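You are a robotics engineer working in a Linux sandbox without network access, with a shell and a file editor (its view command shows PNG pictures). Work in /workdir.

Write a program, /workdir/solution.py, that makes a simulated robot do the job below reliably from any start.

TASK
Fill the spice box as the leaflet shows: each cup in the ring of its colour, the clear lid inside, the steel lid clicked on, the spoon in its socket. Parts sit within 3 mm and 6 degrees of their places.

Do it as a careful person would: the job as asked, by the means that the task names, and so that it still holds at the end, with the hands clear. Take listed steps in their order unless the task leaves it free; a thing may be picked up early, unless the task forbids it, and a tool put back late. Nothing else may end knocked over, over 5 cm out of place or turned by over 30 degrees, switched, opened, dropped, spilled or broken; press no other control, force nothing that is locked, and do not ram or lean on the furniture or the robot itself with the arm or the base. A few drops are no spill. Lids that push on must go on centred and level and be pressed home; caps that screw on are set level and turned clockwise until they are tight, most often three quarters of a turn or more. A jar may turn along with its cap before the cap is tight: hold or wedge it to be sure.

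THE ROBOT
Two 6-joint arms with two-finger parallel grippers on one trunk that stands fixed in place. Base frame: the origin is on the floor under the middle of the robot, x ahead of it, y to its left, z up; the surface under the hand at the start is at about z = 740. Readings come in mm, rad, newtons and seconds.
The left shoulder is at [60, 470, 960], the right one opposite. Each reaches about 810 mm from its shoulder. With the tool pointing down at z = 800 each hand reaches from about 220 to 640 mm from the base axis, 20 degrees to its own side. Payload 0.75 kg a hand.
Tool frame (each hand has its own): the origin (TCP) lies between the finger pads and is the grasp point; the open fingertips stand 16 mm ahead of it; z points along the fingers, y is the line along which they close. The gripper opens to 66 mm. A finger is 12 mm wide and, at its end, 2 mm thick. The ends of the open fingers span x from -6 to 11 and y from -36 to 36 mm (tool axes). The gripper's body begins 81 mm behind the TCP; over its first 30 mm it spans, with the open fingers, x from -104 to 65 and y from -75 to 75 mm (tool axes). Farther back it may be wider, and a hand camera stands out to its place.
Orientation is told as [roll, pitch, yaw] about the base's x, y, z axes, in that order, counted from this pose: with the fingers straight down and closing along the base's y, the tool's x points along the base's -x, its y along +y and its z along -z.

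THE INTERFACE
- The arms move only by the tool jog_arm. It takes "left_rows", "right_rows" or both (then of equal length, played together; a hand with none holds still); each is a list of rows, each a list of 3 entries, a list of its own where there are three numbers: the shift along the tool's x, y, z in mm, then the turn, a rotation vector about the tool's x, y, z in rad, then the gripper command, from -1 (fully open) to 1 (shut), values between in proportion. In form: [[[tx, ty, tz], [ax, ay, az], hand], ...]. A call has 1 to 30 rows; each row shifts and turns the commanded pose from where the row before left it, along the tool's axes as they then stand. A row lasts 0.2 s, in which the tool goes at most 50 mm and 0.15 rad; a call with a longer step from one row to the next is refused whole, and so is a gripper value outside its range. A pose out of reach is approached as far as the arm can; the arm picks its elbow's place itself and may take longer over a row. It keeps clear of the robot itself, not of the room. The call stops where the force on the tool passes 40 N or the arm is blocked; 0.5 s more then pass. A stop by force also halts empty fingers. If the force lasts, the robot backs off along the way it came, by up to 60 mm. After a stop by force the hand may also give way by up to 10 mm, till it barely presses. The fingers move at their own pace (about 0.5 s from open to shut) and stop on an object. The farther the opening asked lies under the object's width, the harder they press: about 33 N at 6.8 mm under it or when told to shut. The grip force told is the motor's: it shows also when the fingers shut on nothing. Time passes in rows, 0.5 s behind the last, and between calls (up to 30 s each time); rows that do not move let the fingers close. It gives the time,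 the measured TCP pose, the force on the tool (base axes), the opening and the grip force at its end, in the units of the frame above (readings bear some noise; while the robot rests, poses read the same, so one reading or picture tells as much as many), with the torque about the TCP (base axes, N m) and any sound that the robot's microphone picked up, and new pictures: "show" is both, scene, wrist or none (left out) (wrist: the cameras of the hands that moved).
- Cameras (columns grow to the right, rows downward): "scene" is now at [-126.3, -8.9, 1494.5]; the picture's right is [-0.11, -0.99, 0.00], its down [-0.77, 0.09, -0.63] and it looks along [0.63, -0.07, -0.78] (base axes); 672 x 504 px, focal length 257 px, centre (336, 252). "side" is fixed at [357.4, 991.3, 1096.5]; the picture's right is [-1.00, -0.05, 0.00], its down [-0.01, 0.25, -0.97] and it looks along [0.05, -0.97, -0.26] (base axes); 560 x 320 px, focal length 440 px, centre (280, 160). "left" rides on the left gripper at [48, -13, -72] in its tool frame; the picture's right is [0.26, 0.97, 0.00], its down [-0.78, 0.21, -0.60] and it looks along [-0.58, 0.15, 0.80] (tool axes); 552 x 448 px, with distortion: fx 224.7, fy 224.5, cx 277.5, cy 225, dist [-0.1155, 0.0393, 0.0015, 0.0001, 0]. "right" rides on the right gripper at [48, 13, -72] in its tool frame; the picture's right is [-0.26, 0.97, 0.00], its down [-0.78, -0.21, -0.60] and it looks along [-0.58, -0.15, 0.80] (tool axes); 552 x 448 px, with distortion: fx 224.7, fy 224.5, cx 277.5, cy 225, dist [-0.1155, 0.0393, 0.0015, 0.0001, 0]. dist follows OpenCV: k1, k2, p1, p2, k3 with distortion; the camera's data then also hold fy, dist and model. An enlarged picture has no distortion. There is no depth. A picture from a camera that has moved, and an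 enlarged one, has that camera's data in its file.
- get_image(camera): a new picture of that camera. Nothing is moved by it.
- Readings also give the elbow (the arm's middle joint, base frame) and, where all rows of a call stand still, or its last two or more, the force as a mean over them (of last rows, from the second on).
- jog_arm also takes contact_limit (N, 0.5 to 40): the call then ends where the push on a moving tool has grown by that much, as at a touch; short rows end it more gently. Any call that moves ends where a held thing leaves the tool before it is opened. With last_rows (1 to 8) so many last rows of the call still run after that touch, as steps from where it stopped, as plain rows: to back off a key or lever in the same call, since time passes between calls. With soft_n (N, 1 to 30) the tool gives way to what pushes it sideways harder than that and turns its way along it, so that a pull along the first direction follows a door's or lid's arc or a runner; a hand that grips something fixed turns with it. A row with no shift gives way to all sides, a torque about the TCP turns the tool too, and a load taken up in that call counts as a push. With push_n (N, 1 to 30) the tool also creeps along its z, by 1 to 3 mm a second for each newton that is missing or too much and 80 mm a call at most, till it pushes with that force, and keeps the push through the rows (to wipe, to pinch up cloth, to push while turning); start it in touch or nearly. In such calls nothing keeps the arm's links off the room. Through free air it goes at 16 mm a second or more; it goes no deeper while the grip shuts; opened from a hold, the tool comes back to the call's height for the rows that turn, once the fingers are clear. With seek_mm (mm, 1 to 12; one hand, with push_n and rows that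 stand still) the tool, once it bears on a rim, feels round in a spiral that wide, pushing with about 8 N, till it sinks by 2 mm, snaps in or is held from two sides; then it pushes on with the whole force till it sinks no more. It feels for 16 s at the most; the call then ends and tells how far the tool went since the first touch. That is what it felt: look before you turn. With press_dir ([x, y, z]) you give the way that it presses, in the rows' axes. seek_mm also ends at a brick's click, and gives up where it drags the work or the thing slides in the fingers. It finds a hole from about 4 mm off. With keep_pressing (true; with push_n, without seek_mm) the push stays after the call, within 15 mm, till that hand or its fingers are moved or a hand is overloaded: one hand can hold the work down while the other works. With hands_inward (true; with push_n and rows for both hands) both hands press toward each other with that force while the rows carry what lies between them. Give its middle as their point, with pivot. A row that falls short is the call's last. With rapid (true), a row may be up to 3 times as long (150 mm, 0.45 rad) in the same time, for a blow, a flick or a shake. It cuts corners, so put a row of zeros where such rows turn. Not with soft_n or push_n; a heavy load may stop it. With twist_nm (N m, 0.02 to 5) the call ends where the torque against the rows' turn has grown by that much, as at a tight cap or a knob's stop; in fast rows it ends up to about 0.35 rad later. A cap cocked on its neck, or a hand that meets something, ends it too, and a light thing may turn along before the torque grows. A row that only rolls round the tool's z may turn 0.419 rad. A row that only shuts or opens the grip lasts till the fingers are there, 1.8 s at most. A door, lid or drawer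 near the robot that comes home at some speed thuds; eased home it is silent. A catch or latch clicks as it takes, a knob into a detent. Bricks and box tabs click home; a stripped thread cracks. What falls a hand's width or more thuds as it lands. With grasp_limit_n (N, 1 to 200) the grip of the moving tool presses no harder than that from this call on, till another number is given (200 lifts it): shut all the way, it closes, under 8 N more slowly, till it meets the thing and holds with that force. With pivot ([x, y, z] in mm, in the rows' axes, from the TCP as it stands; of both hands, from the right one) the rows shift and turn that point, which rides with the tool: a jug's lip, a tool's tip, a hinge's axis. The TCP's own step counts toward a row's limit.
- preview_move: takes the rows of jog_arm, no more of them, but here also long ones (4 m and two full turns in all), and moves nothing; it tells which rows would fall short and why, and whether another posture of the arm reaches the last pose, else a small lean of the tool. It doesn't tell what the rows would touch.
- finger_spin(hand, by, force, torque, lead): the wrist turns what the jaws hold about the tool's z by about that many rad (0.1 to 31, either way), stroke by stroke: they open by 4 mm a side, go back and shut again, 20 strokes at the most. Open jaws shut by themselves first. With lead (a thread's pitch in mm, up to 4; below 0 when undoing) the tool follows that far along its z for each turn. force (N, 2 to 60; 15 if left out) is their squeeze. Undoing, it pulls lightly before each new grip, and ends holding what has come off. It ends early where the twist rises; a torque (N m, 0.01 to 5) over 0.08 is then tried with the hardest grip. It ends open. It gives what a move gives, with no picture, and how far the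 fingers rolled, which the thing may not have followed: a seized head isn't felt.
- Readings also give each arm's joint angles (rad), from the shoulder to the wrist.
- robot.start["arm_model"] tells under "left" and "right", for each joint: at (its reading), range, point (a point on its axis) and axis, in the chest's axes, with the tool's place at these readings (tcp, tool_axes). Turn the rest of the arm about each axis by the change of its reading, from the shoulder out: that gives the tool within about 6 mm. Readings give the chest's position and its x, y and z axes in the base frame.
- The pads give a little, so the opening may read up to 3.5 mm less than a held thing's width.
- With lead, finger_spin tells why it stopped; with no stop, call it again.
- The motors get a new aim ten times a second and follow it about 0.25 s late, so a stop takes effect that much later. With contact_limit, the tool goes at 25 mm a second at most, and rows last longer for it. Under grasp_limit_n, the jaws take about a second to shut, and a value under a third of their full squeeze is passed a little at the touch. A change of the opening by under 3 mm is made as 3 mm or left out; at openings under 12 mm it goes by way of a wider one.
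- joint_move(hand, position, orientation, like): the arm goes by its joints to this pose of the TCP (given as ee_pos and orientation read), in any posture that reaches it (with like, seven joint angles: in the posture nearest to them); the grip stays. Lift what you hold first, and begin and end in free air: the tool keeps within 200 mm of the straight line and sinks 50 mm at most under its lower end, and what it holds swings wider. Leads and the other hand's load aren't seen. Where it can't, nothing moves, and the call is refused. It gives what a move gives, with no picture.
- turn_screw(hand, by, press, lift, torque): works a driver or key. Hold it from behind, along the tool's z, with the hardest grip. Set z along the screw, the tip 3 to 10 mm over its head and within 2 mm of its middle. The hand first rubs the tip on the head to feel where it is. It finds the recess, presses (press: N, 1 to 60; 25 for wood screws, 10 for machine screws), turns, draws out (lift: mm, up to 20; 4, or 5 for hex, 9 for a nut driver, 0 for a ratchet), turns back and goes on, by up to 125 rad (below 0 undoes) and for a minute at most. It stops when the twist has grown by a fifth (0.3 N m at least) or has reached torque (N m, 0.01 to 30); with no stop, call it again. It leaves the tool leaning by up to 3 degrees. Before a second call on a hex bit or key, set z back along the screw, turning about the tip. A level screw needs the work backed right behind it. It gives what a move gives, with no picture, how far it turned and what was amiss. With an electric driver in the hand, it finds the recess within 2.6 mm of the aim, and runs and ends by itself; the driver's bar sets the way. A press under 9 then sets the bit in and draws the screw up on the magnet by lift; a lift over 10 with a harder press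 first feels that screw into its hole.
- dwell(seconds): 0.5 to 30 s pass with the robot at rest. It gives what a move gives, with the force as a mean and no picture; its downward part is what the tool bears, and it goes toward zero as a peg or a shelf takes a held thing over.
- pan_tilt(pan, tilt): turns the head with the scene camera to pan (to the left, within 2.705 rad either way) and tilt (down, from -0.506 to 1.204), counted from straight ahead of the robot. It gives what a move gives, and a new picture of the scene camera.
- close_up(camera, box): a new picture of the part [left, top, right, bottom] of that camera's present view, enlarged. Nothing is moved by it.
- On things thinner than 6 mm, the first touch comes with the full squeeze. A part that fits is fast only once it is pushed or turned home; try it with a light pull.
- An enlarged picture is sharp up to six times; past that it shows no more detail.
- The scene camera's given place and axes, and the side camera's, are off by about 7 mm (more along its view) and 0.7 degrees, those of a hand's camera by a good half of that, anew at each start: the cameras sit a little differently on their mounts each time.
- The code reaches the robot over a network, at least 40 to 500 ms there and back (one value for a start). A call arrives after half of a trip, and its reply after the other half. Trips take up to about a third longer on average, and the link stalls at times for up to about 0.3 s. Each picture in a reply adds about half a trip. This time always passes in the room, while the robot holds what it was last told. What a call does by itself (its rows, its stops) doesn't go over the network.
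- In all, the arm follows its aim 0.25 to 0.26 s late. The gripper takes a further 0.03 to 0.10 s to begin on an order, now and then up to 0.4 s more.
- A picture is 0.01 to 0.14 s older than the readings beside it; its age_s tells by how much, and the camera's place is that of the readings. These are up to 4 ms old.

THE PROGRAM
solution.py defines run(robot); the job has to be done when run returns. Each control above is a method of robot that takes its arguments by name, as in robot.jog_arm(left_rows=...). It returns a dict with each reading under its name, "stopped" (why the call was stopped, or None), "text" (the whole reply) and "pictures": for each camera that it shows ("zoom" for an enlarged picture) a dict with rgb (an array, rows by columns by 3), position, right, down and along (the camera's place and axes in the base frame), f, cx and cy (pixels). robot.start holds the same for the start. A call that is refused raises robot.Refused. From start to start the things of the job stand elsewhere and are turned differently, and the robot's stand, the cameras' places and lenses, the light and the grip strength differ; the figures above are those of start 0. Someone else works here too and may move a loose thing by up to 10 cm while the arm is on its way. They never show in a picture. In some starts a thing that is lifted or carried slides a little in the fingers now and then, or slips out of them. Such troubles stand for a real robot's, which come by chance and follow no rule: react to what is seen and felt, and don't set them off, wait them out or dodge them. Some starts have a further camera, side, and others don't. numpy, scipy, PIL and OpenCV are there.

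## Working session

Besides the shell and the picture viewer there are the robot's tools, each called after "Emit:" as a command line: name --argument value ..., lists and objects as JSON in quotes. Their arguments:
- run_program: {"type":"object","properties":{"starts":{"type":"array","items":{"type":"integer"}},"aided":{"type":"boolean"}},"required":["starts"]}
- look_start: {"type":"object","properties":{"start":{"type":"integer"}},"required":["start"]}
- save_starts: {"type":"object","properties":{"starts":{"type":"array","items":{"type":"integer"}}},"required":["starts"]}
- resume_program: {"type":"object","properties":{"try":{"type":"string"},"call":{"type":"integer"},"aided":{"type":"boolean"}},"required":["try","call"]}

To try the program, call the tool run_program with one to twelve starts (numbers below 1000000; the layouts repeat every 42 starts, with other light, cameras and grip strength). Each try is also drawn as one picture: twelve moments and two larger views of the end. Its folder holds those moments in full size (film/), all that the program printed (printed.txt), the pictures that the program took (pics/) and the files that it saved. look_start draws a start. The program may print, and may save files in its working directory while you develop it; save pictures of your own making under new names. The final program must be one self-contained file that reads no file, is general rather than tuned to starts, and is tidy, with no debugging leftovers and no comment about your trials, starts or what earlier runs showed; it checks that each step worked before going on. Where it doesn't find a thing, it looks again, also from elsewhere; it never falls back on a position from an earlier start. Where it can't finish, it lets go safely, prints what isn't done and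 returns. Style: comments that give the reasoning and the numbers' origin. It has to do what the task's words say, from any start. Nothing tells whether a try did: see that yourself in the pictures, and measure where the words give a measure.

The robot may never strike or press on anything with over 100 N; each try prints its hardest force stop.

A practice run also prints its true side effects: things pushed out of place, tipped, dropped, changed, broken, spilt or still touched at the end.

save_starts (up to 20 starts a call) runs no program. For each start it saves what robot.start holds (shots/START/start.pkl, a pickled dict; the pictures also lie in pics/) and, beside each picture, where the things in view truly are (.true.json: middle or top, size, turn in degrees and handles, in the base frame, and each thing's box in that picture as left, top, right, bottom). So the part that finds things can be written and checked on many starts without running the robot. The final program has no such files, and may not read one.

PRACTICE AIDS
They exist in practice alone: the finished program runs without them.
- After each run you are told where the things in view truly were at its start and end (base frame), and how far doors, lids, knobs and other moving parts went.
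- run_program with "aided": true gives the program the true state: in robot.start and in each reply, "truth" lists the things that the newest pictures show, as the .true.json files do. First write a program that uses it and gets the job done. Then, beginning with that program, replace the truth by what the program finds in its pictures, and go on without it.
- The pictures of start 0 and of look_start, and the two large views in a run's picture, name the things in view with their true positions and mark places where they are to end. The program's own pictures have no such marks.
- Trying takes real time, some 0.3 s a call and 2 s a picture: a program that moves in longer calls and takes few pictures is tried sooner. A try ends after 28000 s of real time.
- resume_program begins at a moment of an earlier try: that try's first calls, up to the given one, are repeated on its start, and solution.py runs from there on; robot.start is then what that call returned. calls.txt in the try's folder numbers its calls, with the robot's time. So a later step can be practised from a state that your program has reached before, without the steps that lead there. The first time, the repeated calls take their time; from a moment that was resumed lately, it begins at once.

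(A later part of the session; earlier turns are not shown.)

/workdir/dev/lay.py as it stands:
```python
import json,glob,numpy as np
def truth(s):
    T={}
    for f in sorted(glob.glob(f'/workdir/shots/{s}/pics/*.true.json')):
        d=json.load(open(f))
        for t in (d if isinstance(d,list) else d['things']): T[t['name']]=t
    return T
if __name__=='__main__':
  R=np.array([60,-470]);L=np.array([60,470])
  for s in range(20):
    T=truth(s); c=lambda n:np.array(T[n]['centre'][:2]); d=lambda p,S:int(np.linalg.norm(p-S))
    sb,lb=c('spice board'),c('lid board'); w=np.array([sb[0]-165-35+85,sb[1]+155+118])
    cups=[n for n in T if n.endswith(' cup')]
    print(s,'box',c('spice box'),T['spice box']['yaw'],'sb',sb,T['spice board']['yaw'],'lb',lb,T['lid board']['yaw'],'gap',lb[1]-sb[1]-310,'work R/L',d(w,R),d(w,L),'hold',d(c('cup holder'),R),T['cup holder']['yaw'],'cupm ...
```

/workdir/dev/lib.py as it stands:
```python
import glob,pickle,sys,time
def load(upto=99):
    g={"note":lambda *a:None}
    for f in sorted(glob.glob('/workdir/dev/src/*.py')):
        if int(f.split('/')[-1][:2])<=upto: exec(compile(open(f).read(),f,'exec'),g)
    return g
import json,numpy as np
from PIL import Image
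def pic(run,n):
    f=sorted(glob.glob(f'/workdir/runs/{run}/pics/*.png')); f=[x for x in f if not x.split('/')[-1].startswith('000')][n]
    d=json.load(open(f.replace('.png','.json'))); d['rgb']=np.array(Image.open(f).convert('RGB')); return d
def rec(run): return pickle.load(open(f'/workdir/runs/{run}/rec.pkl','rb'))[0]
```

```bash
cd /workdir/dev; cat src/10_geom* src/25_things* debug.py
```

```text
import contextlib
import copy
from collections import Counter, namedtuple

import cv2
import numpy as np
from scipy.spatial import ConvexHull
from scipy.spatial.transform import Rotation

# Lengths are in mm and angles in rad. A pose is a 4 x 4 matrix; a small change of a pose is six
# numbers in the pose's own axes, a shift and then a rotation vector.
DEG = np.pi / 180
UP = np.array([0.0, 0.0, 1.0])
RNG = np.random.default_rng(0)
inv, norm = np.linalg.inv, np.linalg.norm


class Trouble(Exception):
    """A step did not work out; the text says what was seen or felt."""


# ---------------------------------------------------------------------------------- geometry

def rot_x(a):
    return np.array([[1, 0, 0], [0, np.cos(a), -np.sin(a)], [0, np.sin(a), np.cos(a)]])


def rot_y(a):
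    return np.array([[np.cos(a), 0, np.sin(a)], [0, 1, 0], [-np.sin(a), 0, np.cos(a)]])


def rot_z(a):
    return np.array([[np.cos(a), -np.sin(a), 0], [np.sin(a), np.cos(a), 0], [0, 0, 1]])


def turn(vector):
    return Rotation.from_rotvec(vector).as_matrix()


def turn_of(R):
    return cv2.Rodrigues(np.ascontiguousarray(R[:3, :3]))[0].ravel()


def pose(p=(0, 0, 0), R=None):
    T = np.eye(4)
    T[:3, 3] = p
    if R is not None:
        T[:3, :3] = R
    return T


def nudged(T, d):
    return T @ pose(d[:3], turn(d[3:]))


def between(A, B):
    """The change that nudges A into B."""
    D = inv(A) @ B
    return np.r_[D[:3, 3], turn_of(D)]


def shifted(T, v):
    return pose(T[:3, 3] + v, T[:3, :3])


def apply(T, points):
    return np.asarray(points, float) @ T[:3, :3].T + T[:3, 3]


def unit(v):
    return v / (norm(v, axis=-1, keepdims=True) + 1e-12)


def heading(a):
    return np.stack([np.cos(a), np.sin(a), np.zeros_like(a)], -1)


def wrap(a):
    return (a + np.pi) % (2 * np.pi) - np.pi


def yaw_of(T):
    return np.arctan2(T[1, 0] - T[0, 1], T[0, 0] + T[1, 1])


def tilt_of(T):
    return np.arccos(np.clip(T[2, 2], -1, 1))


def upright(p, yaw=0.0):
    return pose(p, rot_z(yaw))


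# -------------------------------------------------------------------------------- kinematics

# From the arm model in robot.start, which is the same for both arms: waist, shoulder, elbow,
# forearm roll, wrist pitch, hand roll. The upper arm is cranked by 60 mm over its 300 mm.
SHOULDER = {"left": np.array([60.0, 470.0, 960.0]), "right": np.array([60.0, -470.0, 960.0])}
UPPER_ARM, FOREARM, HAND, CRANK = np.hypot(300, 60), 300.0, 199.7, np.arctan2(60, 300)
FLANGE = np.array([[0, 0, 1.0], [0, 1, 0], [-1, 0, 0]])
DOWN = np.diag([-1.0, 1.0, -1.0])
STRETCH = 598.0      # farthest use of the 606 mm from shoulder to wrist; the elbow needs some bend
# N m for each radian that a joint lies off its command, from the force readings while pressing.
STIFFNESS = np.array([43, 265, 227, 78, 37, 10.4])
DRIFT = 0.0005       # change of a joint's offset over a move of 300 mm


def forward(side, q):
    a, b = q[1] + CRANK, q[1] + q[2] - np.pi / 2
    wrist = rot_z(q[0]) @ [UPPER_ARM * np.sin(a) + FOREARM * np.cos(b), 0,
                           UPPER_ARM * np.cos(a) - FOREARM * np.sin(b)]
    R = rot_z(q[0]) @ rot_y(b) @ rot_x(q[3]) @ rot_y(q[4]) @ rot_x(q[5]) @ FLANGE
    return pose(SHOULDER[side] + wrist + HAND * R[:, 2], R)


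def wrist_of(side, T):
    return T[:3, 3] - HAND * T[:3, 2] - SHOULDER[side]


def joints(side, T):
    """Joint angles with the elbow up; a pose out of reach gives the stretched arm."""
    w = wrist_of(side, T)
    r, d = np.hypot(w[0], w[1]), min(norm(w), UPPER_ARM + FOREARM - 0.01)
    waist = np.arctan2(w[1], w[0])
    a = np.arctan2(r, w[2]) - np.arccos((UPPER_ARM ** 2 + d * d - FOREARM ** 2) / (2 * UPPER_ARM * d))
    b = np.arctan2(UPPER_ARM * np.cos(a) - w[2], r - UPPER_ARM * np.sin(a))
    M = (rot_z(waist) @ rot_y(b)).T @ T[:3, :3] @ FLANGE.T
    return np.array([waist, a - CRANK, b + np.pi / 2 - a + CRANK, np.arctan2(M[1, 0], -M[2, 0]),
                     np.arccos(np.clip(M[0, 0], -1, 1)), np.arctan2(M[0, 1], M[0, 2])])


def tool_axes(yaw, lean=0.0):
    """Fingers down, turned by yaw; a positive lean swings their tips away from the camera."""
    return rot_z(yaw) @ rot_y(-lean) @ DOWN


def read_pose(reply, side):
    R = Rotation.from_euler("xyz", reply[side + "_orientation"]).as_matrix() @ DOWN
    return pose(reply[side + "_ee_pos"], R)


# The sizes below were measured by fitting these very shapes to enlarged pictures from several sides.
# A colour is the logarithm of red, green and blue over those of the table top in the same picture
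# of the head camera, which takes out brightness and colour cast.
TABLE = 740.0          # height of the table top, as given
BOARD_TOP = 9.0        # the two boards on which the parts are laid out
BOARD_HALF = np.array([165.0, 155.0])

# The box: its x axis points at the blue key, and the spoon's socket stands off its -y side.
BOX_OUT, BOX_IN, BOX_TOP, BOX_FLOOR = 87.0, 84.9, 56.0, 4.4
SOCKET_Y, SOCKET_TOP = -106.4, 40.6
SOCKET = pose((0, SOCKET_Y, 10))      # the spoon's pose in it
BOX = Shape(
    rims=[(0, 0, BOX_TOP, BOX_OUT), (0, 0, BOX_TOP, BOX_IN), (0, 0, BOX_FLOOR, BOX_IN), (0, 0, 0, BOX_OUT),
          (0, SOCKET_Y, SOCKET_TOP, 6.45), (0, SOCKET_Y, SOCKET_TOP, 4.3), (0, SOCKET_Y, 5.8, 6.45)],
    lines=loop([(78, -5, BOX_FLOOR), (78, -5, 39.8), (78, 0, 48.5), (78, 5, 39.8), (78, 5, BOX_FLOOR)]),
    walls=[(0, 0, BOX_OUT, 0, BOX_TOP), (0, SOCKET_Y, 6.45, 5.8, SOCKET_TOP)],
    plates=[(0, 0, BOX_FLOOR - 0.1, BOX_OUT)],
    tints=[([(78, 0, z) for z in (28, 33, 38)], (-1.89, -1.56, -0.94))])

# The holder: its x axis points at the notch. The rings are listed in the leaflet's order of filling.
HOLDER_TOP, RING_PITCH = 20.0, 56.0
RINGS = {"salt": np.zeros(3)}
RINGS.update((name, RING_PITCH * heading(a * DEG)) for name, a in (
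    ("fennel", 30), ("mustard", -30), ("chilli", 90), ("turmeric", -90), ("rock salt", -150), ("cumin", 150)))
RING_COLOURS = {"salt": (0.17, 0.20, 0.27), "fennel": (-0.36, -0.19, -0.53), "mustard": (-1.08, -1.07, -0.98),
                "chilli": (-0.22, -0.84, -0.81), "turmeric": (0.05, -0.13, -0.66),
                "rock salt": (0.07, -0.12, -0.01), "cumin": (-0.59, -0.75, -0.81)}
HOLDER = Shape(
    lines=loop([(82.3, 6.5, HOLDER_TOP), (75, 6.5, HOLDER_TOP), (75, -6.5, HOLDER_TOP), (82.3, -6.5, HOLDER_TOP)])[:3],
    rims=[(0, 0, HOLDER_TOP, 82.7)] + [(x, y, HOLDER_TOP, r) for x, y, _ in RINGS.values() for r in (21.6, 26)],
    plates=[(0, 0, HOLDER_TOP - 0.1, 83)],
    tints=[(around(RINGS[name] + HOLDER_TOP * UP, 23.8), colour) for name, colour in RING_COLOURS.items()])

# A cup: rim, surface of the spice, and both edges of the chamfer round its foot.
CUP_RADIUS, CUP_FOOT, CUP_TOP, SPICE_TOP = 21.0, 17.5, 43.0, 34.3
SPICE_COLOURS = {"salt": (0.03, 0.06, 0.12), "fennel": (-0.55, -0.36, -0.84), "mustard": (-1.03, -1.08, -1.01),
                 "chilli": (-0.07, -0.99, -1.06), "turmeric": (0.02, -0.25, -1.34),
                 "rock salt": (-0.01, -0.28, -0.18), "cumin": (-0.63, -0.85, -1.0)}


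def cup_shape(colour):
    return Shape(rims=[(0, 0, CUP_TOP, 20.3), (0, 0, SPICE_TOP, 19.5), (0, 0, 3.8, CUP_RADIUS), (0, 0, 0, CUP_FOOT)],
                 walls=[(0, 0, CUP_RADIUS, 3.8, CUP_TOP - 1)],
                 plates=[(0, 0, SPICE_TOP - 0.1, CUP_RADIUS), (0, 0, 3.8, CUP_RADIUS - 0.5)],
                 tints=[(around(SPICE_TOP * UP, r), colour) for r in (6, 13)])


# Of the clear lid only the knob hides anything. The steel lid is a drum on a wider skirt.
CLEAR_LID = Shape(rims=[(0, 0, 1.6, 83), (0, 0, 6.5, 10), (0, 0, 18.7, 10), (0, 0, 21, 8)],
                  walls=[(0, 0, 10, 6.5, 18.7)], plates=[(0, 0, 18.7, 10)],
                  tints=[(around(21 * UP, 4), (0.24, 0.26, 0.31))], faint=True)
STEEL_LID = Shape(
    rims=[(0, 0, 3, 91), (0, 0, 11.2, 91), (0, 0, 11.2, 81), (0, 0, 26.5, 81),
          (0, 0, 33, 12.8), (0, 0, 47.1, 12.8), (0, 0, 49, 10.9)],
    walls=[(0, 0, 91, 3, 11.2), (0, 0, 81, 11.2, 26.5), (0, 0, 12.8, 33, 47.1)],
    plates=[(0, 0, 11.1, 91), (0, 0, 26.5, 81), (0, 0, 47.1, 12.8)],
    tints=[(around(49 * UP, 6), (-1.28, -1.29, -1.25))])

# The spoon stands on the tip of its handle, with the hollow of its bowl toward -x, in a wooden block.
BOWL = [(-2.7, 12 * np.cos(a), 71 + 12 * np.sin(a)) for a in np.arange(20) * np.pi / 10]
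SPOON = Shape(lines=loop(BOWL), rims=[(0, 0, 1.5, 2.6)], walls=[(0, 0, 3, 2, 58)],
              domes=[(np.array([-13.3, 0, 71]), 16, -2.7)],
              blocks=[[(x, y * s, 71 + (z - 71) * s) for x, s in ((-2.3, 0.9), (0.8, 0.55), (2.2, 0))
                       for _, y, z in BOWL]])
BLOCK = Shape(lines=loop([(-15, -15, 22), (15, -15, 22), (15, 15, 22), (-15, 15, 22)])
              + loop([(-15, -15, 0), (15, -15, 0), (15, 15, 0), (-15, 15, 0)])
              + [((x, y, 0), (x, y, 22)) for x in (-15, 15) for y in (-15, 15)],
              rims=[(0, 0, 22, 4)], blocks=[brick((-14.8, 14.8), (-14.8, 14.8), (0, 21.9))],
              tints=[(brick((-10, 10), (-10, 10), (22,)), (-0.49, -0.75, -0.9))])


def board_outline(beyond, z):
    """The straight parts of a board's four sides, moved outward by `beyond`; its corners are rounded."""
    x, y = BOARD_HALF
    return np.array([[(s * (x + beyond), t * (y - 14), z) for t in (-1, 1)] for s in (-1, 1)]
                    + [[(t * (x - 14), s * (y + beyond), z) for t in (-1, 1)] for s in (-1, 1)])


# A board is told from the table's own edge by being blue just inside its outline and bare just outside.
BOARD = Shape(lines=[*board_outline(0, BOARD_TOP), *board_outline(0, 0)],
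              blocks=[np.vstack([*board_outline(-0.2, 0), *board_outline(-0.2, BOARD_TOP - 0.1)])],
              tints=[(np.linspace(*board_outline(beyond, z).swapaxes(0, 1), 6).reshape(-1, 3), colour)
                     for beyond, z, colour in ((-9, BOARD_TOP, (-0.92, -0.68, -0.46)), (16, 0, (0, 0, 0)))])


def finger_section(opening, z, hand, margin=0.0):
    """Corners of a finger's cross-section at tool height z: it widens from a 9 x 2 mm tip at z = 16."""
    d = 17 - z
    front, back = 7.4 + 0.205 * d + margin, -1.7 - 0.351 * d - margin
    inner, outer = opening / 2 - 0.15 + 0.095 * d - margin, opening / 2 + 1.64 + 0.428 * d + margin
    return [(x, hand * y, z + margin) for x, y in ((front, inner), (front, outer), (back, outer), (back, inner))]


def fingers(opening):
    """The fingers' outline as a hand's camera sees it, and what they and their knuckles hide."""
    lines, blocks = [], []
    for hand in (-1, 1):
        tip, root = finger_section(opening, 16.1, hand), finger_section(opening, -14, hand)
        lines += [(tip[1], root[1]), (tip[0], tip[3]), (tip[3], root[3])]
        blocks.append(finger_section(opening, 16.1, hand, 1.0) + finger_section(opening, -45, hand, 1.0))
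        blocks.append(brick((-26, 32), (hand * (opening / 2 + 3), hand * (opening / 2 + 32)), (-82, -36)))
    return Shape(lines=lines), Shape(blocks=blocks)


# ===== development aids =====
import pickle, time, traceback, os
np.set_printoptions(precision=1, suppress=True, linewidth=200)
LOG=open('log.txt','w'); REC=[]; CUR={'t':0,'n':0,'truth':{},'seen':[],'used':None}
NM={'box':'spice box','holder':'cup holder','steel lid':'spice box lid','clear lid':'clear inner lid','spoon':'spice spoon','right board':'spice board','left board':'lid board','mustard':'mustard seed cup','chilli':'chilli powder cup','spoon block':'-'}
MID={'box':(0,-13,28),'holder':(0,0,10),'steel lid':(0,0,25),'clear lid':(0,0,10.5),'spoon':(0,0,41.5),'right board':(0,0,15),'left board':(0,0,4)}
_print=print
def note(*a):
    LOG.write(f"[{CUR['t']:.0f}] "+' '.join(f'{x:.2f}' if isinstance(x,float) else str(x) for x in a)+'\n'); LOG.flush()
def print(*a): note(*a); _print(f"[{CUR['t']:.0f}]",*[str(x)[:110] if 'Traceback' not in str(x) else x for x in a])
class Spy:
    def __init__(s,r): s.r=r; s.start=r.start; s.Refused=r.Refused
    def __getattr__(s,n):
        f=getattr(s.r,n)
        def g(**k):
            r=f(**k); CUR['calls']=CUR.get('calls',0)+1
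            if r.get('pictures') and r.get('truth'): CUR['truth']={t['name']:t for t in r['truth']}; CUR.setdefault('alltruth',{}).update(CUR['truth'])
            return r
        return g
def terr(w,t):
    tr=CUR['truth'].get(NM.get(t.name,t.name+' cup'))
    if not tr: return ''
    T=w.at(t); e=apply(T,MID.get(t.name,(0,0,21.5)))-tr['centre']
    return f"T{np.array(tr['centre']).astype(int)}e{e.round().astype(int)}"+(f"y{wrap(yaw_of(T)-(tr['yaw']+90)*DEG)/DEG:.0f}@{tr['yaw']+90:.0f}" if t.turns else '')+(f"t{tilt_of(T)/DEG:.0f}/{tr['tilt']}" if tr['tilt']>2 or tilt_of(T)>.05 else '')
_take=Arm.take
def take(self,reply):
    _take(self,reply); CUR['t']=reply['t']
    REC.append(('read',reply['t'],self.name,self.read,getattr(self,'aim',None),self.opening,reply[self.name+'_ft_force']))
    for l in reply['text'].split('\n'):
        if 'heard' in l.lower(): note('SOUND',l)
        if 'out of reach' in l: note('SHORT',l[:200],self.read[:3,3],'call',CUR.get('calls'))
    if reply['stopped']: note('STOP',self.name,reply['stopped'][:90],self.read[:3,3],'call',CUR.get('calls'))
Arm.take=take
_pic=World.picture
def picture(self,arm=None,box=None):
    flush(self); v=_pic(self,arm,box); CUR['n']+=1; v.n=CUR['n']; v.marks=[]; v.words=[]; CUR.setdefault('views',[]).append(v); return v
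World.picture=picture
def flush(w,all=False):
    keep=[]
    for v in CUR.get('views',[]):
        if v.arm is None and not all: keep.append(v); continue
        im=(v.rgb[...,::-1]**0.75*255).astype(np.uint8)
        for uv,ok in v.marks:
            for u in np.round(uv).astype(int): im[np.clip(u[1],0,im.shape[0]-1),np.clip(u[0],0,im.shape[1]-1)]=(0,255,0) if ok else (0,0,255)
        cv2.putText(im,f"{v.n} "+' '.join(v.words)[:70],(2,12),0,0.42,(0,255,255),1)
        cv2.imwrite(f'v{v.n:03d}.jpg',im,[1,88])
    CUR['views']=keep
_match=World.match
def match(self,view,thing,place,e,p):
    r=_match(self,view,thing,place,e,p); CUR['seen'].append(r); return r
World.match=match
_ti=World.take_in
def take_in(self,view,thing,seen): CUR['used']=seen; _ti(self,view,thing,seen)
World.take_in=take_in
_obs=World.observe
def observe(self,view,thing,slack=None,news_only=False):
    CUR['seen']=[]; CUR['used']=None; exp,pri=self.belief.predict(*self.model(view,thing)); place=self.at(thing)
    r=_obs(self,view,thing,slack,news_only); S=[s for s in CUR['seen'] if s]
    if not S:
        if view.arm: note(f"v{view.n}",view.arm.name[0],thing.name,'unseen')
        return r
    s=CUR['used'] or S[0]
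    P=self.visible(view,thing,s.pose,place@inv(s.pose))[0]; view.marks.append((view.pixels(apply(s.pose,P)),r)); view.words.append(f'{thing.name[:5]}{s.share*100:.0f}')
    d=between(exp,s.pose); d=np.r_[place[:3,:3]@d[:3],place[:3,:3]@d[3:]/DEG]
    if view.arm or not r or s is not S[0]: note(f"v{view.n}",view.arm.name[0] if view.arm else 's',thing.name,'HELD' if isinstance(thing.parent,Arm) else '',r,'/'.join(f'{x.share:.2f}' for x in S),'MOVED' if s is not S[0] else '',len(P),d,terr(self,thing))
    if r: REC.append(('see',CUR['t'],view.n,view.arm and view.arm.name,view.arm and view.arm.q.copy(),view.told,thing.name,getattr(thing.parent,'name',None),view.arm and view.arm.held and view.arm.held.name,tuple(s),self.at(thing)))
    return r
World.observe=observe
_trial=Survey.trial
def trial(self,thing,T,loose=None):
    f=_trial(self,thing,T,loose)
    if f and (CUR.get('old') or loose): X=self.world.camera(f.view)@f.seen.pose; note('  find',thing.name,'loose' if loose else '',float(f.merit),float(f.seen.share),apply(X,thing.middle),tilt_of(X)/DEG)
    return f
Survey.trial=trial
def wrapj(name):
    f=getattr(Job,name)
    def g(self,*a,**k):
        if name!='calibrate' or not a[0].calibrated: note('>',name,*[x.name for x in a if hasattr(x,'name')],'call',CUR.get('calls'))
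        REC.append(('step',CUR['t'],name,[x.name for x in a if hasattr(x,'name')])); return f(self,*a,**k)
    setattr(Job,name,g)
for n in('calibrate','put_away','pick','set_down','insert','slide_box','recover'): wrapj(n)
_ov=Job.overview
def ov(self):
    _ov(self); w=self.world; flush(w,True); CUR['truth']=CUR.get('alltruth',{})
    now={t.name:w.at(t)[:3,3] if t.known else None for t in w.things}; old=CUR.get('old',{}); CUR['old']=now
    note('survey',*[f"{t.name}:{'?' if now[t.name] is None else np.round(now[t.name]).astype(int)}"+(f'y{yaw_of(w.at(t))/DEG:.0f}' if t.turns and t.known else '')+(f't{tilt_of(w.at(t))/DEG:.0f}' if t.known and tilt_of(w.at(t))>.05 else '')+(terr(w,t) if old and t.name in w.belief.value else '') for t in w.things if now[t.name] is None or old.get(t.name) is None or norm(now[t.name]-old[t.name])>6])
Job.overview=ov
def verdict(job):
    job.robot.get_image(camera='scene'); T=CUR['truth']
    if 'spice box' not in T: return
    b=T['spice box']; B=upright(b['centre'],(b['yaw']+90)*DEG)@pose((0,13,-28)); out=[]
    for t,s in job.seats.items():
        tr=T.get(NM.get(t.name,t.name+' cup')) or CUR['alltruth'][NM.get(t.name,t.name+' cup')]
        want=B@(job.seats[job.world.holder].pose if s.parent is job.world.holder else pose())@s.pose; e=tr['centre']-apply(want,MID.get(t.name,(0,0,21.5)))
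        y=wrap((tr['yaw']-b['yaw'])*DEG)/DEG if t.turns else 0
        if NM.get(t.name,t.name+' cup') in T or t.parent is not s.parent: out.append(f"{t.name[:4]}{norm(e):.0f}"+(f'y{y:.0f}' if t.turns else '')+(f"t{tr['tilt']}" if tr['tilt']>1 else ''))
    print('END',' '.join(out))
_run=run
def run(robot):
    _init=Job.__init__
    def init(self,r): _init(self,r); CUR['job']=self
    Job.__init__=init; t0=time.time()
    try: _run(Spy(robot))
    except Exception: print(traceback.format_exc()[-700:])
    w=CUR['job'].world; flush(w,True); verdict(CUR['job'])
    for s,a in w.arms.items(): note(s,'offsets',w.belief.value[s]/DEG,'mount',between(a.told_mount,w.belief.value[a.mount])[:3])
    pickle.dump((REC,w.belief.value,{s:a.told_mount for s,a in w.arms.items()}),open('rec.pkl','wb')); note('real s',time.time()-t0)
```

```bash
cd /workdir/dev; cat src/40_world* ; cat t_plan2.py; cat t_plan3.py; cat ed.py
```

```text
# ------------------------------------------------------------- what is believed about the scene

# What no calibration explains (lens, rounding, the picture's age) is new in every picture.
SHAKE = [0.15, 0.15, 0.3, 0.0007, 0.0007, 0.0007]
HEAD_SHAKE = [1.5, 1.5, 1.5, 0.0007, 0.0007, 0.0007]      # the head looks from seven times as far


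class Belief:
    """One Kalman filter over named blocks, each a pose or a vector of six numbers."""

    def __init__(self):
        self.value, self.rows, self.cov = {}, {}, np.zeros((0, 0))

    def put(self, name, value, spread):
        """Start a block afresh; spread is its covariance or its six standard deviations."""
        if name not in self.rows:
            self.rows[name] = np.arange(6) + len(self.cov)
            self.cov = np.pad(self.cov, (0, 6))
        self.value[name] = value
        self.cov[self.rows[name]] = self.cov[:, self.rows[name]] = 0
        self.loosen(name, spread)

    def loosen(self, name, spread):
        self.cov[np.ix_(self.rows[name], self.rows[name])] += spread if np.ndim(spread) == 2 else np.diag(spread) ** 2

    def changed(self, change, names):
        value = dict(self.value)
        for name in names:
            d = change[self.rows[name]]
            value[name] = nudged(value[name], d) if value[name].ndim == 2 else value[name] + d
        return value

    def slope(self, model, names, change):
        """The pose that `model` gives after a change of the state, and its derivative by the state."""
        value = self.changed(change, names)
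        T, H = model(value), np.zeros((6, len(self.cov)))
        for name in names:
            for row in self.rows[name]:
                step = change.copy()
                step[row] += 1e-4
                H[:, row] = between(T, model({**value, name: self.changed(step, [name])[name]})) / 1e-4
        return T, H

    def predict(self, model, names):
        T, H = self.slope(model, names, np.zeros(len(self.cov)))
        return T, H @ self.cov @ H.T

    def update(self, model, names, seen, info, pull):
        """Take in a sighting. It is linearised twice because the first errors are several degrees."""
        change = np.zeros(len(self.cov))
        for _ in range(2):
            T, H = self.slope(model, names, change)
            gain = self.cov @ H.T @ inv(np.eye(6) + info @ H @ self.cov @ H.T)
            change = gain @ (pull - info @ (between(seen, T) - H @ change))
        self.value = self.changed(change, self.rows)
        self.cov = self.cov - gain @ info @ H @ self.cov
        self.cov = (self.cov + self.cov.T) / 2


class Thing:
    """A thing of the job. Its pose is kept relative to its parent: a hand, another thing or nothing.

    solids (x, y, r, height) are what a hand has to keep clear of. `sure` is the share of its edge
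    points that has to lie on edges of a picture for it to count as seen there. It stands level on a
    board if its middle is `base` or more inside the board's edge. `turns` says that its yaw matters.
    """

    def __init__(self, name, shape, solids, sure, base, turns=False):
        self.name, self.shape, self.solids, self.sure, self.base = name, shape, solids, sure, base
        self.turns, self.parent, self.known = turns, None, False
        self.radius, self.height = (solids[0][2], max(s[3] for s in solids)) if solids else (0, 0)
        self.middle = self.height / 2 * UP

    def middle_height(self, T):
        """How high its middle is above what it rests on. The spoon lies on its handle, 6 mm thick."""
        return abs(T[2, 2]) * self.height / 2 + np.sin(tilt_of(T)) * (3 if self.shape is SPOON else self.radius)

    def spread(self, across, height, tilt, yaw, T=np.eye(4), pivot=(0, 0, 0)):
        """A covariance for its pose T if it tips about `pivot`; a round thing's yaw is left out."""
        cov = np.diag([across, across, height, tilt, tilt, max(yaw * self.turns, 1e-3)]) ** 2
        cov[:3, :3] = T[:3, :3].T @ cov[:3, :3] @ T[:3, :3]
        lever = np.eye(6)
        lever[:3, 3:] = np.cross(pivot, np.eye(3)).T
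        return lever @ cov @ lever.T

    def play(self, share=1.0):
        """How far it can shift where it is seated. The spoon can lean by 5 degrees, in block or socket."""
        if self.shape is SPOON:
            return self.spread(0.4, 0.3, 0.05 * share, 0.03 * share, pivot=13 * UP)
        return self.spread(0.7 * share, 0.5, 0.005 * share, 0.02 * share)


class World:
    """The things, the errors of arms and cameras, and the looking that keeps them up to date.

    The readings come from the motors, and the true hand lies up to 6 degrees from them. Six joint
    offsets an arm and the camera's place on the hand explain that to within a millimetre, so they
    are estimated along with the things from every picture.
    """

    def __init__(self, robot):
        self.robot, self.belief, self.arms = robot, Belief(), {}
        self.belief.put("scene", pose(), [7, 7, 10, 0.7 * DEG, 0.7 * DEG, 0.7 * DEG])
        self.belief.put("shake", pose(), SHAKE)
        self.box = Thing("box", BOX, [(0, 0, BOX_OUT, BOX_TOP), (0, SOCKET_Y, 7, SOCKET_TOP)], 0.45, 25, True)
        self.holder = Thing("holder", HOLDER, [(0, 0, 83, HOLDER_TOP)], 0.45, 80, True)
        self.cups = [Thing(name, cup_shape(SPICE_COLOURS[name]), [(0, 0, CUP_RADIUS, CUP_TOP)], 0.42, 12)
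                     for name in RINGS]
        self.clear_lid = Thing("clear lid", CLEAR_LID, [(0, 0, 83, 3), (0, 0, 10, 21)], 0.45, 25)
        self.steel_lid = Thing("steel lid", STEEL_LID, [(0, 0, 91, 11), (0, 0, 81, 29), (0, 0, 13, 49)], 0.45, 25)
        self.spoon = Thing("spoon", SPOON, [(0, 0, 12, 83)], 0.45, 0, True)
        self.block = Thing("spoon block", BLOCK, [(0, 0, 20, 22)], 0.5, 0, True)
        self.boards = [Thing(side + " board", BOARD, [], 0.55, 0, True) for side in ("right", "left")]
        self.things = [*self.boards, self.box, self.holder, self.steel_lid, self.clear_lid, self.block,
                       *self.cups, self.spoon]
        self.table_edge, self.heard = None, ""

    # Poses, as functions of the filter's values.

    def chain(self, thing):
        """A thing and all that it rides on."""
        return [] if thing is None else [thing] + self.chain(thing.parent)

    def at(self, thing, value=None):
        value = value or self.belief.value
        if isinstance(thing, Arm):
            return forward(thing.name, thing.q + value[thing.name])
        return value[thing.name] if thing.parent is None else self.at(thing.parent, value) @ value[thing.name]

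    def camera(self, view, value=None):
        value = value or self.belief.value
        if view.arm is None:
            return view.told @ value["scene"] @ value["shake"]
        return self.at(view.arm, value) @ value[view.arm.mount] @ value["shake"]

    def settle(self, thing, T, spread, parent=None):
        """From now on the thing is at T relative to `parent`."""
        thing.parent, thing.known = parent, True
        self.belief.put(thing.name, T, spread)

    def lose(self, thing):
        """The thing is not where it was believed to be; that place is kept as a hint."""
        self.settle(thing, self.at(thing), np.ones(6))
        thing.known = False

    def others(self, *but):
        return [t for t in self.things if t not in but and all(link.known for link in self.chain(t))]

    def riders(self, thing):
        """The shapes of what rides on a thing, with their poses in its axes."""
        return [(t.shape, inv(self.at(thing)) @ self.at(t)) for t in self.things if thing in self.chain(t)[1:]]

    def inside_boards(self, points):
        """How far points lie inside the edge of a board, seen from above; negative beside the boards."""
        depths = [(BOARD_HALF - np.abs(apply(inv(self.at(b)), points)[..., :2])).min(-1)
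                  for b in self.boards if b.known]
        return np.max(depths, 0) if depths else -np.inf

    def back_edge(self):
        """The x at which the boards end. Some 60 mm behind it stands the leaflet."""
        return max([self.at(b)[0, 3] + BOARD_HALF[0] for b in self.boards if b.known], default=700)

    def rest(self, thing, p):
        """What a thing with its middle over p rests on: its height, and the doubt in that and in the tilt."""
        if thing in self.boards:
            return TABLE, 0.5, 0.002
        for other in self.others(thing, self.spoon, *self.boards):
            overlap = thing.radius + other.radius - norm(p[:2] - self.at(other)[:2, 3])
            if thing is not self.box and other.parent is None and overlap > 9:
                return self.at(other)[2, 3] + 0.45 * other.height, 0.3 * other.height, 0.2
        if thing is self.spoon:      # on the table, on a board, across its edge or in the socket
            return TABLE + 5, 6, 0.07
        depth = self.inside_boards(p)
        if depth > thing.base or depth < -thing.radius - 3:
            return TABLE + BOARD_TOP * (depth > 0), 0.5, 0.002
        # Across a board's edge a cup leans by 20 degrees, a wide part by 5.
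        return TABLE + BOARD_TOP * (0.9 if depth > 20 else 0.5), 5, 0.2 if thing.radius < 30 else 0.07

    # Pictures.

    def picture(self, arm=None, box=None):
        """A picture from a hand or from the head, enlarged if a box is given."""
        name = arm.name if arm else "scene"
        if box is None:
            view = View(self.robot.get_image(camera=name)["pictures"][name], arm)
        else:
            view = View(self.robot.close_up(camera=name, box=[int(v) for v in box])["pictures"]["zoom"], arm)
        if arm:
            arm.q = joints(arm.name, view.told @ inv(arm.told_mount))
        self.belief.put("shake", pose(), SHAKE if arm else HEAD_SHAKE)
        return view

    def enlarged(self, wide, p, times):
        """A new picture of the part of a camera's whole view that lies round the point p."""
        half = wide.size / times / 2
        middle = np.clip(wide.pixels(apply(inv(self.camera(wide)), p)), half, wide.size - half)
        return self.picture(wide.arm, np.r_[middle - half, middle + half])

    def in_sight(self, view, thing, T, points, camera):
        """Which points of a thing at T no other thing and no finger hides from the camera."""
        points, eye, free = apply(T, points), camera[:3, 3], np.ones(len(points), bool)
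        screens = [(t.shape, self.at(t)) for t in self.others() if thing not in self.chain(t)]
        screens += [(shape, T @ place) for shape, place in self.riders(thing)]
        if view.arm:
            screens.append((fingers(view.arm.opening)[1], camera @ inv(self.belief.value[view.arm.mount])))
        elif isinstance(thing.parent, Arm):
            screens.append((fingers(thing.parent.opening)[1], self.at(thing.parent)))
        for shape, place in screens:
            free &= ~shape.hides(apply(inv(place), points), apply(inv(place), eye))
        return free

    def visible(self, view, thing, C, camera):
        """Edge points, some 4 px apart, of a thing at C in the camera's axes that the picture can show."""
        eye = inv(C)[:3, 3]
        points, along = thing.shape.edges(eye, 4 * norm(eye) / view.focal[0])
        X = apply(C, points)
        keep = view.inside(view.pixels(X)) & (X[:, 2] > 20) & ~thing.shape.hides(points, eye)
        keep &= self.in_sight(view, thing, camera @ C, points, camera)
        return points[keep], along[keep]

    def model(self, view, thing):
        names = ["shake"] + ([view.arm.name, view.arm.mount] if view.arm else ["scene"])
        names += [link.name for link in self.chain(thing) if link.name not in names]
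        return lambda value: inv(self.camera(view, value)) @ self.at(thing, value), names

    def match(self, view, thing, place, expected, prior):
        """Fit a thing to a picture. Unless a hand holds it, what hides it is judged with it at `place`."""
        held = isinstance(thing.parent, Arm)
        return fit(view.softened() if thing.shape.faint else view, expected, prior,
                   lambda C: self.visible(view, thing, C, place @ inv(expected if held else C)))

    def observe(self, view, thing, slack=None, news_only=False):
        """Look for a thing in a picture and learn from it: True, False, or None if it is out of sight.

        With a slack, the thing may have shifted that much; this is believed if it fits clearly better.
        `news_only` is for a view that was had before, whose errors must not be counted twice.
        """
        expected, prior = self.belief.predict(*self.model(view, thing))
        seen = self.match(view, thing, self.at(thing), expected, prior)
        if seen is None:
            return None
        moved = slack is not None and self.match(view, thing, self.at(thing), expected, prior + slack)
        if moved and moved.share > max(seen.share + 0.07, thing.sure):
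            self.belief.loosen(thing.name, slack)
            self.take_in(view, thing, moved)
            return True
        if seen.share > thing.sure and not news_only:
            self.take_in(view, thing, seen)
        return bool(seen.share > thing.sure)

    def take_in(self, view, thing, seen):
        """Learn from a fit, allowing for edges that lie a quarter pixel or 0.1 mm off the shape's."""
        eye, size = inv(seen.pose)[:3, 3], thing.radius or BOARD_HALF[0]
        fault = np.hypot(0.1, 0.25 * norm(eye) / view.focal[0])
        floor = np.diag([1, 1, 1, size ** -2, size ** -2, size ** -2]) * fault ** 2
        floor[:3, :3] += np.outer(eye, eye) * (fault / size) ** 2      # distance is judged by size
        keep = inv(np.eye(6) + seen.info @ floor)
        self.belief.update(*self.model(view, thing), seen.pose, keep @ seen.info, keep @ seen.pull)

    def find_fingers(self, arm):
        """The fingers' outline tells where the camera truly sits on the hand."""
        view = self.picture(arm)
        outline = fingers(arm.opening)[0].edges(None, 1.2)

        def model(value):
            return inv(value[arm.mount] @ value["shake"])

        names = [arm.mount, "shake"]
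        seen = fit(view, *self.belief.predict(model, names), lambda C: outline)
        if seen.share > 0.6:
            self.belief.update(model, names, seen.pose, seen.info, seen.pull)
        return seen.share > 0.6
# offline dry run of Job.do with perfect actions; usage: t_plan2.py seed_shift starts...
from lib import *
G=load(99); G['note']=lambda *a:None; globals().update(G)
import lay,t_plan
from t_plan import NM,ln
np.set_printoptions(precision=0,suppress=True)
def make(s,rng=None,dx=0,dy=0):
    class R: start=pickle.load(open(f'../shots/{s}/start.pkl','rb')); Refused=KeyError
    j=Job(R); w=j.world; T=lay.truth(s)
    if 'lid board' not in T: T['lid board']=dict(centre=[T['spice board']['centre'][0]-8,T['spice board']['centre'][1]+570,744],yaw=-90,foot_top_z=[740],tilt=0)
    for t in w.things:
        tr=T[NM.get(t.name,t.name+' cup')]; yaw=(tr['yaw']+90)*DEG; p=np.r_[tr['centre'][:2],max(740,tr['foot_top_z'][0])]+[dx,dy,0]
        if t is w.box: p=p+13*heading(np.float64(yaw+np.pi/2))
        X=upright(p,yaw)
        if t in w.cups and tr['tilt']>10:
            sb=np.array(T['spice board']['centre']); c=np.array(tr['centre']); d=(c-sb)[:2]/[165,155]; k=np.abs(d).argmax()
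            az=(0 if d[0]>0 else 180) if k==0 else (90 if d[1]>0 else -90)
            if tr['tilt']>80: az=tr['yaw']+90
            X=pose(c+[dx,dy,0],rot_z(az*DEG)@rot_y(tr['tilt']*DEG))@pose(-t.middle)
        w.settle(t,X,np.ones(6))
    w.settle(w.spoon,pose(),np.ones(6),w.block)
    w.table_edge=round((w.at(w.boards[0])[0,3]-dx)/50)*50-205+dx
    if rng:
        for a in w.arms.values(): w.belief.value[a.name]=rng.normal(size=6)*1.6*DEG
    for a in w.arms.values(): a.q=joints(a.name,pose((330,520*(1 if a.name=='left' else -1),980),tool_axes(0))); a.calibrated=True
    return j,w
def dry(j,w,out):
    P=j.plan
    def slide_box(target):
        s=P.slide(target); w.settle(w.box,shifted(w.at(w.box),(target-w.at(w.box)[:3,3])*[1,1,0]),np.ones(6)); out.append(f"{'push' if s.gap else 'pull'} {s.arm.name[0]}{ln(s.first)} {target[:2]}")
    def pick(t,plan): j.cur=t,plan; return plan.arm
    def set_down(arm,goals):
        t,p=j.cur; pl=P.placing(arm,t,[p.grasp],goals)[0][1]; out.append(f'via {t.name[:4]} {arm.name[0]}{ln(w.at(t)@p.grasp)}>{ln(pl@p.grasp)} {goals[0][:2,3]}t{tilt_of(pl)/DEG:.0f}')
        w.settle(t,goals[0] if tilt_of(pl)<1 and not t.turns else pl,np.ones(6))
    def insert(arm,seat):
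        t,p=j.cur; pl=P.placing(arm,t,[p.grasp],p.goals)[0][1]; up=pl[2,3]-p.goals[0][2,3]
        if p.price>22 or up>1: out.append(f'{t.name[:4]} {arm.name[0]}{ln(pl@p.grasp)} ${p.price:.0f}'+(f' UP{up:.0f}' if up>1 else ''))
        w.settle(t,inv(w.at(seat.parent))@shifted(pl,-up*UP),np.ones(6),seat.parent)
    j.slide_box,j.pick,j.set_down,j.insert=slide_box,pick,set_down,insert
    j.look=j.check_seated=j.calibrate=lambda *a,**k:None
    for a in w.arms.values(): a.move=lambda *a,**k:None
    fails=0
    for k in range(40):
        if not j.unseated(): return True
        try: j.advance(j.unseated()[0])
        except Trouble as e:
            out.append(f'TROUBLE {e}'); fails+=1
            if fails>1: return False
if __name__=='__main__':
  for arg in sys.argv[2:]:
    s,dx,dy=(list(map(int,arg.split(',')))+[0,0])[:3]; seed=int(sys.argv[1])
    j,w=make(s,np.random.default_rng(seed*100+s) if seed else None,dx,dy); t0=time.time(); out=[]; home=w.at(w.box)[:3,3].copy()
    ok=dry(j,w,out)
    print(arg,'ok' if ok else 'FAIL','|'.join(out),f'astray {norm(w.at(w.box)[:3,3]-home):.0f}',f'{time.time()-t0:.0f}s',flush=True)
from t_plan2 import *
import t_plan2
for seed in range(int(sys.argv[1]),int(sys.argv[2])):
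    rng=np.random.default_rng(seed); s=int(rng.integers(42)); j,w=make(s,rng); out=[]; t0=time.time()
    victim=rng.choice([w.box,w.box,w.box,w.holder,w.holder,w.clear_lid,w.steel_lid,w.cups[rng.integers(7)],w.cups[rng.integers(7)]])
    when=rng.choice([w.holder,w.holder,w.cups[rng.integers(7)],w.steel_lid]) if victim is w.box else victim
    adv=j.advance; st={'done':False,'skip':int(rng.integers(2)) if when is w.holder else 0}
    def advance(thing):
        if thing is when and not st['done']:
            if st['skip'] and j.box_home is None: return adv(thing)
            st['done']=True; T=w.at(victim)
            if tilt_of(T)>1: return adv(thing)
            for k in range(300):
                p=T[:3,3]+rng.uniform(40,100)*heading(np.float64(rng.uniform(0,7))); d=w.inside_boards(p)
                if not(d>victim.radius*.5 or d<-victim.radius) or victim is w.box and d>0: continue
                if p[0]<w.table_edge+victim.radius*.8 or p[0]>w.back_edge()+45-victim.radius: continue
                if any(norm((w.at(o)[:3,3]-p)[:2])<o.radius+victim.radius+2 for o in w.others(victim,*w.boards) if o.parent is None): continue
                p[2]=740+9*(d>0); X=upright(p,yaw_of(T)+rng.uniform(-.5,.5))
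                if victim is w.box and w.inside_boards(apply(X,(0,SOCKET_Y,0)))>-7: continue
                w.settle(victim,X,np.ones(6)); out.append(f'MOVE {victim.name} {p[:2]} y{yaw_of(X)/DEG:.0f} at {when.name}'); break
        return adv(thing)
    j.advance=advance
    ok=dry(j,w,out)
    print(seed,s,'ok' if ok else 'FAIL','|'.join(out),f'astray {norm(w.at(w.box)[:3,3]-j.box_home):.0f}',f'{time.time()-t0:.0f}s',flush=True)
class F:
    def __init__(s,n): s.p='/workdir/dev/src/'+n+'.py' if n[0].isdigit() else '/workdir/dev/'+n; s.s=open(s.p).read()
    def rep(s,a,b,n=1):
        assert a in s.s, a
        assert n==0 or s.s.count(a)==n, (s.s.count(a),a)
        s.s=s.s.replace(a,b); open(s.p,'w').write(s.s); return s
    def between(s,a,b,new):
        i=s.s.index(a); j=s.s.index(b,i); s.s=s.s[:i]+new+s.s[j:]; open(s.p,'w').write(s.s); return s
```

```bash
cd /workdir; ls runs | tail -30; grep -n -v '^\[[0-9]*\] v[0-9]' runs/034_start39/log.txt | cut -c1-260 | tail -90
```

```text
026_start31
026_start32
026_start33
026_start34
026_start35
026_start36
026_start37
026_start38
026_start39
026_start40
026_start41
027_start36
027_start39
027_start40
030_start40
031_start0
032_start36
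033_start36
034_start36
034_start39
034_start40
034_start63
034_start65
034_start68
034_start74
034_start75
034_start78
034_start81
034_start82
034_start83
1:[4]   find cumin loose 0.74 0.74 [ 330.6 -138.   770.4] 0.95
2:[4]   find cumin loose 0.75 0.75 [ 330.6 -138.   770.3] 0.93
3:[4]   find cumin loose 0.75 0.75 [ 330.5 -137.9  770.6] 0.92
4:[4]   find cumin loose 0.60 0.60 [ 337.6 -140.   762.8] 72.12
5:[4] survey right board:[ 495 -170  740]y2 left board:[503 420 740]y-2 box:[542 145 740]y1 holder:[ 602 -253  752]y-37 steel lid:[575 478 749] clear lid:[424 357 749] spoon block:[356 -50 749]y2 salt:[ 444 -128  749] fennel:[ 438 -205  749] mustard:[502 -53 7
6:[4] > slide_box call 7
7:[4] > calibrate left call 7
24:[55] slid [-2.4  0.1 -3.6] [-2.6, 1.3, -6.5] [0. 0. 0. 0. 0. 0.]
25:[56] slid [-0.4  4.  -5.2] [7.9, -7.0, -7.8] [ 0.  -1.6  0.3  0.4 -0.2 -0. ]
26:[58] slid [-0.4 -0.4 -1.4] [7.1, -7.4, -7.6] [-0.1 -2.2 -2.2  0.2  0.1 -0. ]
27:[60] slid [-1.1  0.3  0.5] [6.1, -8.5, -7.8] [-0.1 -4.  -0.3  0.3 -0.2 -0. ]
28:[62] slid [-0.4 -0.1  0.5] [4.5, -4.3, -7.3] [-0.  -3.2 -1.3  0.1 -0.1  0. ]
29:[64] slid [ 0.7 -0.2  1.1] [5.8, -8.2, -6.6] [-0.1 -2.1 -2.7  0.5  0.1  0. ]
30:[65] slid [ 0.3 -0.4 -0.1] [4.9, -7.2, -7.0] [-0.1 -1.9 -2.2  0.5  0.   0. ]
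31:[66] slid [ 1.1 -2.5  2. ] [-0.2, -0.9, -7.9] [-0.  -2.4 -1.4  0.2 -0.1  0. ]
33:[78] survey right board:[ 496 -176  740]y2T[ 500 -174  755]e[-4 -2  0]y0@2 left board:[507 413 739]y-2T[508 414 744]e[-1 -1 -1]y0@-2 box:[379 106 739]y4T[381  94 768]e[-1 -1 -1]y-0@4 holder:[ 603 -260  751]y-38T[ 609 -256  759]e[-6 -4  2]y-1@-37 steel lid:[
34:[78] plan holder 24.70 right 25.00
35:[78] > calibrate right call 38
52:[103] > pick holder call 48
56:[116] > insert right call 56
59:[130] mouth [0 0 0] [ 0.1 -0.8  2.4  0.1 -0.7  2.2]
60:[136] mouth [0 0 0] [-0.2 -1.1  0.6 -0.1 -1.4  0.4]
61:[137] down 6.00 [ 0.1 -0.8 -2.6  0.2 -1.  -2.7] [-2.4, -5.5, 2.3]
63:[141] seated holder [0.3 0.1 0.4] [-0.1  0.1  0.4]
64:[147] survey right board:[ 508 -168  739]y3T[ 500 -174  755]e[ 8  6 -1]y1@2 left board:[507 421 739]y-1T[508 414 744]e[-1  7 -1]y1@-2 box:[384 113 740]y5T[382  95 768]e[4 5 0]y1@4 holder:[385 113 745]y5T[380 107 755]e[5 6 0]y0@5 steel lid:[578 480 750]T[580
65:[147] plan salt 14.55 right 25.00
66:[147] > pick salt call 78
70:[166] > insert right call 89
74:[178] mouth [0 0 0] [-0.  -0.3  3.8]
75:[180] down 0.00 [ 0.2  0.9 -0.4] [2.1, 1.7, 3.6]
76:[189] survey salt:[384 112 745]T[381 109 766]e[3 3 0]
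77:[189] plan fennel 29.58 right 44.00
78:[189] > pick fennel call 104
82:[212] > insert right call 113
86:[225] mouth [0 0 0] [0.6 0.3 5.3]
87:[228] down 0.00 [ 6.5  5.2 18. ] [-8.5, -15.6, 13.3]
91:[229] Trouble: as the fennel sits in the fingers, it cannot be put down there.
92:[229] > recover call 126
93:[232] > put_away right call 127
94:[232] > set_down right call 127
95:[238] SHORT right hand out of reach, approached as far as the arm can: row 26 (row 26: joint 5 at its end (1 is at the shoulder); short by 1.0 mm and 0.052 rad) [ 361.5 -108.3  883.6] call 128
96:[238] > put_away right call 128
97:[238] > set_down right call 128
98:[239] SHORT right hand out of reach, approached as far as the arm can: row 2 (row 2: joint 5 at its end (1 is at the shoulder); short by 4.0 mm and 0.052 rad) [ 360.8 -113.8  880.7] call 129
99:[239] > put_away right call 129
100:[239] > set_down right call 129
101:[241] SHORT right hand out of reach, approached as far as the arm can: row 2 (row 2: joint 5 at its end (1 is at the shoulder); short by 4.0 mm and 0.052 rad) [ 361.9 -117.3  878.3] call 130
102:[252] SHORT right hand out of reach, approached as far as the arm can: row 2 (row 2: joint 5 at its end (1 is at the shoulder); short by 13.0 mm and 0.0 rad) [ 357.8 -119.6  901.7] call 134
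103:[252] Trouble: the right arm cannot go where it is sent.
104:[252] > recover call 134
105:[253] SHORT right hand out of reach, approached as far as the arm can: row 1 (row 1: joint 5 at its end (1 is at the shoulder); short by 24.0 mm and 0.0 rad) [ 358.2 -120.7  913.7] call 135
106:[253] Trouble: the right arm cannot go where it is sent.
107:[253] > recover call 135
108:[254] SHORT right hand out of reach, approached as far as the arm can: row 1 (row 1: joint 5 at its end (1 is at the shoulder); short by 27.0 mm and 0.017 rad) [ 357.9 -120.8  921.1] call 136
109:[254] Trouble: the right arm cannot go where it is sent.
110:[254] > recover call 136
111:[255] SHORT right hand out of reach, approached as far as the arm can: row 1 (row 1: joint 5 at its end (1 is at the shoulder); short by 24.0 mm and 0.017 rad) [ 358.1 -121.4  923.8] call 137
112:[255] Trouble: the right arm cannot go where it is sent.
113:[255] > recover call 137
114:[256] SHORT right hand out of reach, approached as far as the arm can: row 1 (row 1: joint 5 at its end (1 is at the shoulder); short by 23.0 mm and 0.017 rad) [ 357.4 -122.7  927.9] call 138
115:[256] Trouble: the right arm cannot go where it is sent.
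116:[256] > recover call 138
117:[257] SHORT right hand out of reach, approached as far as the arm can: row 1 (row 1: joint 5 at its end (1 is at the shoulder); short by 21.0 mm and 0.017 rad) [ 356.6 -124.2  932.9] call 139
118:[257] Trouble: the right arm cannot go where it is sent.
119:[257] > recover call 139
120:[258] SHORT right hand out of reach, approached as far as the arm can: row 1 (row 1: joint 5 at its end (1 is at the shoulder); short by 19.0 mm and 0.017 rad) [ 355.9 -125.3  935.7] call 140
121:[258] Trouble: the right arm cannot go where it is sent.
122:[258] > recover call 140
123:[259] SHORT right hand out of reach, approached as far as the arm can: row 1 (row 1: joint 5 at its end (1 is at the shoulder); short by 18.0 mm and 0.017 rad) [ 355.9 -125.7  939.5] call 141
124:[259] Trouble: the right arm cannot go where it is sent.
125:[259] > recover call 141
126:[260] SHORT right hand out of reach, approached as far as the arm can: row 1 (row 1: joint 5 at its end (1 is at the shoulder); short by 16.0 mm and 0.017 rad) [ 355.6 -126.4  942. ] call 142
127:[260] Not in place: fennel, mustard, chilli, turmeric, rock salt, cumin, clear lid, steel lid, spoon.
128:[260] END hold2y0 salt1 fenn287 must160 chil327 turm367 rock170 cumi370t90 clea250 stee417 spoo63y-2
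129:[260] right offsets [ 0.4  0.1  0.  -0.  -2.5  0. ] mount [0.7 0.4 3.8]
130:[260] left offsets [ 2.2 -0.2  0.1 -3.6  0.6  1.9] mount [-1.1 -0.9  6.2]
131:[260] real s 514.99
```

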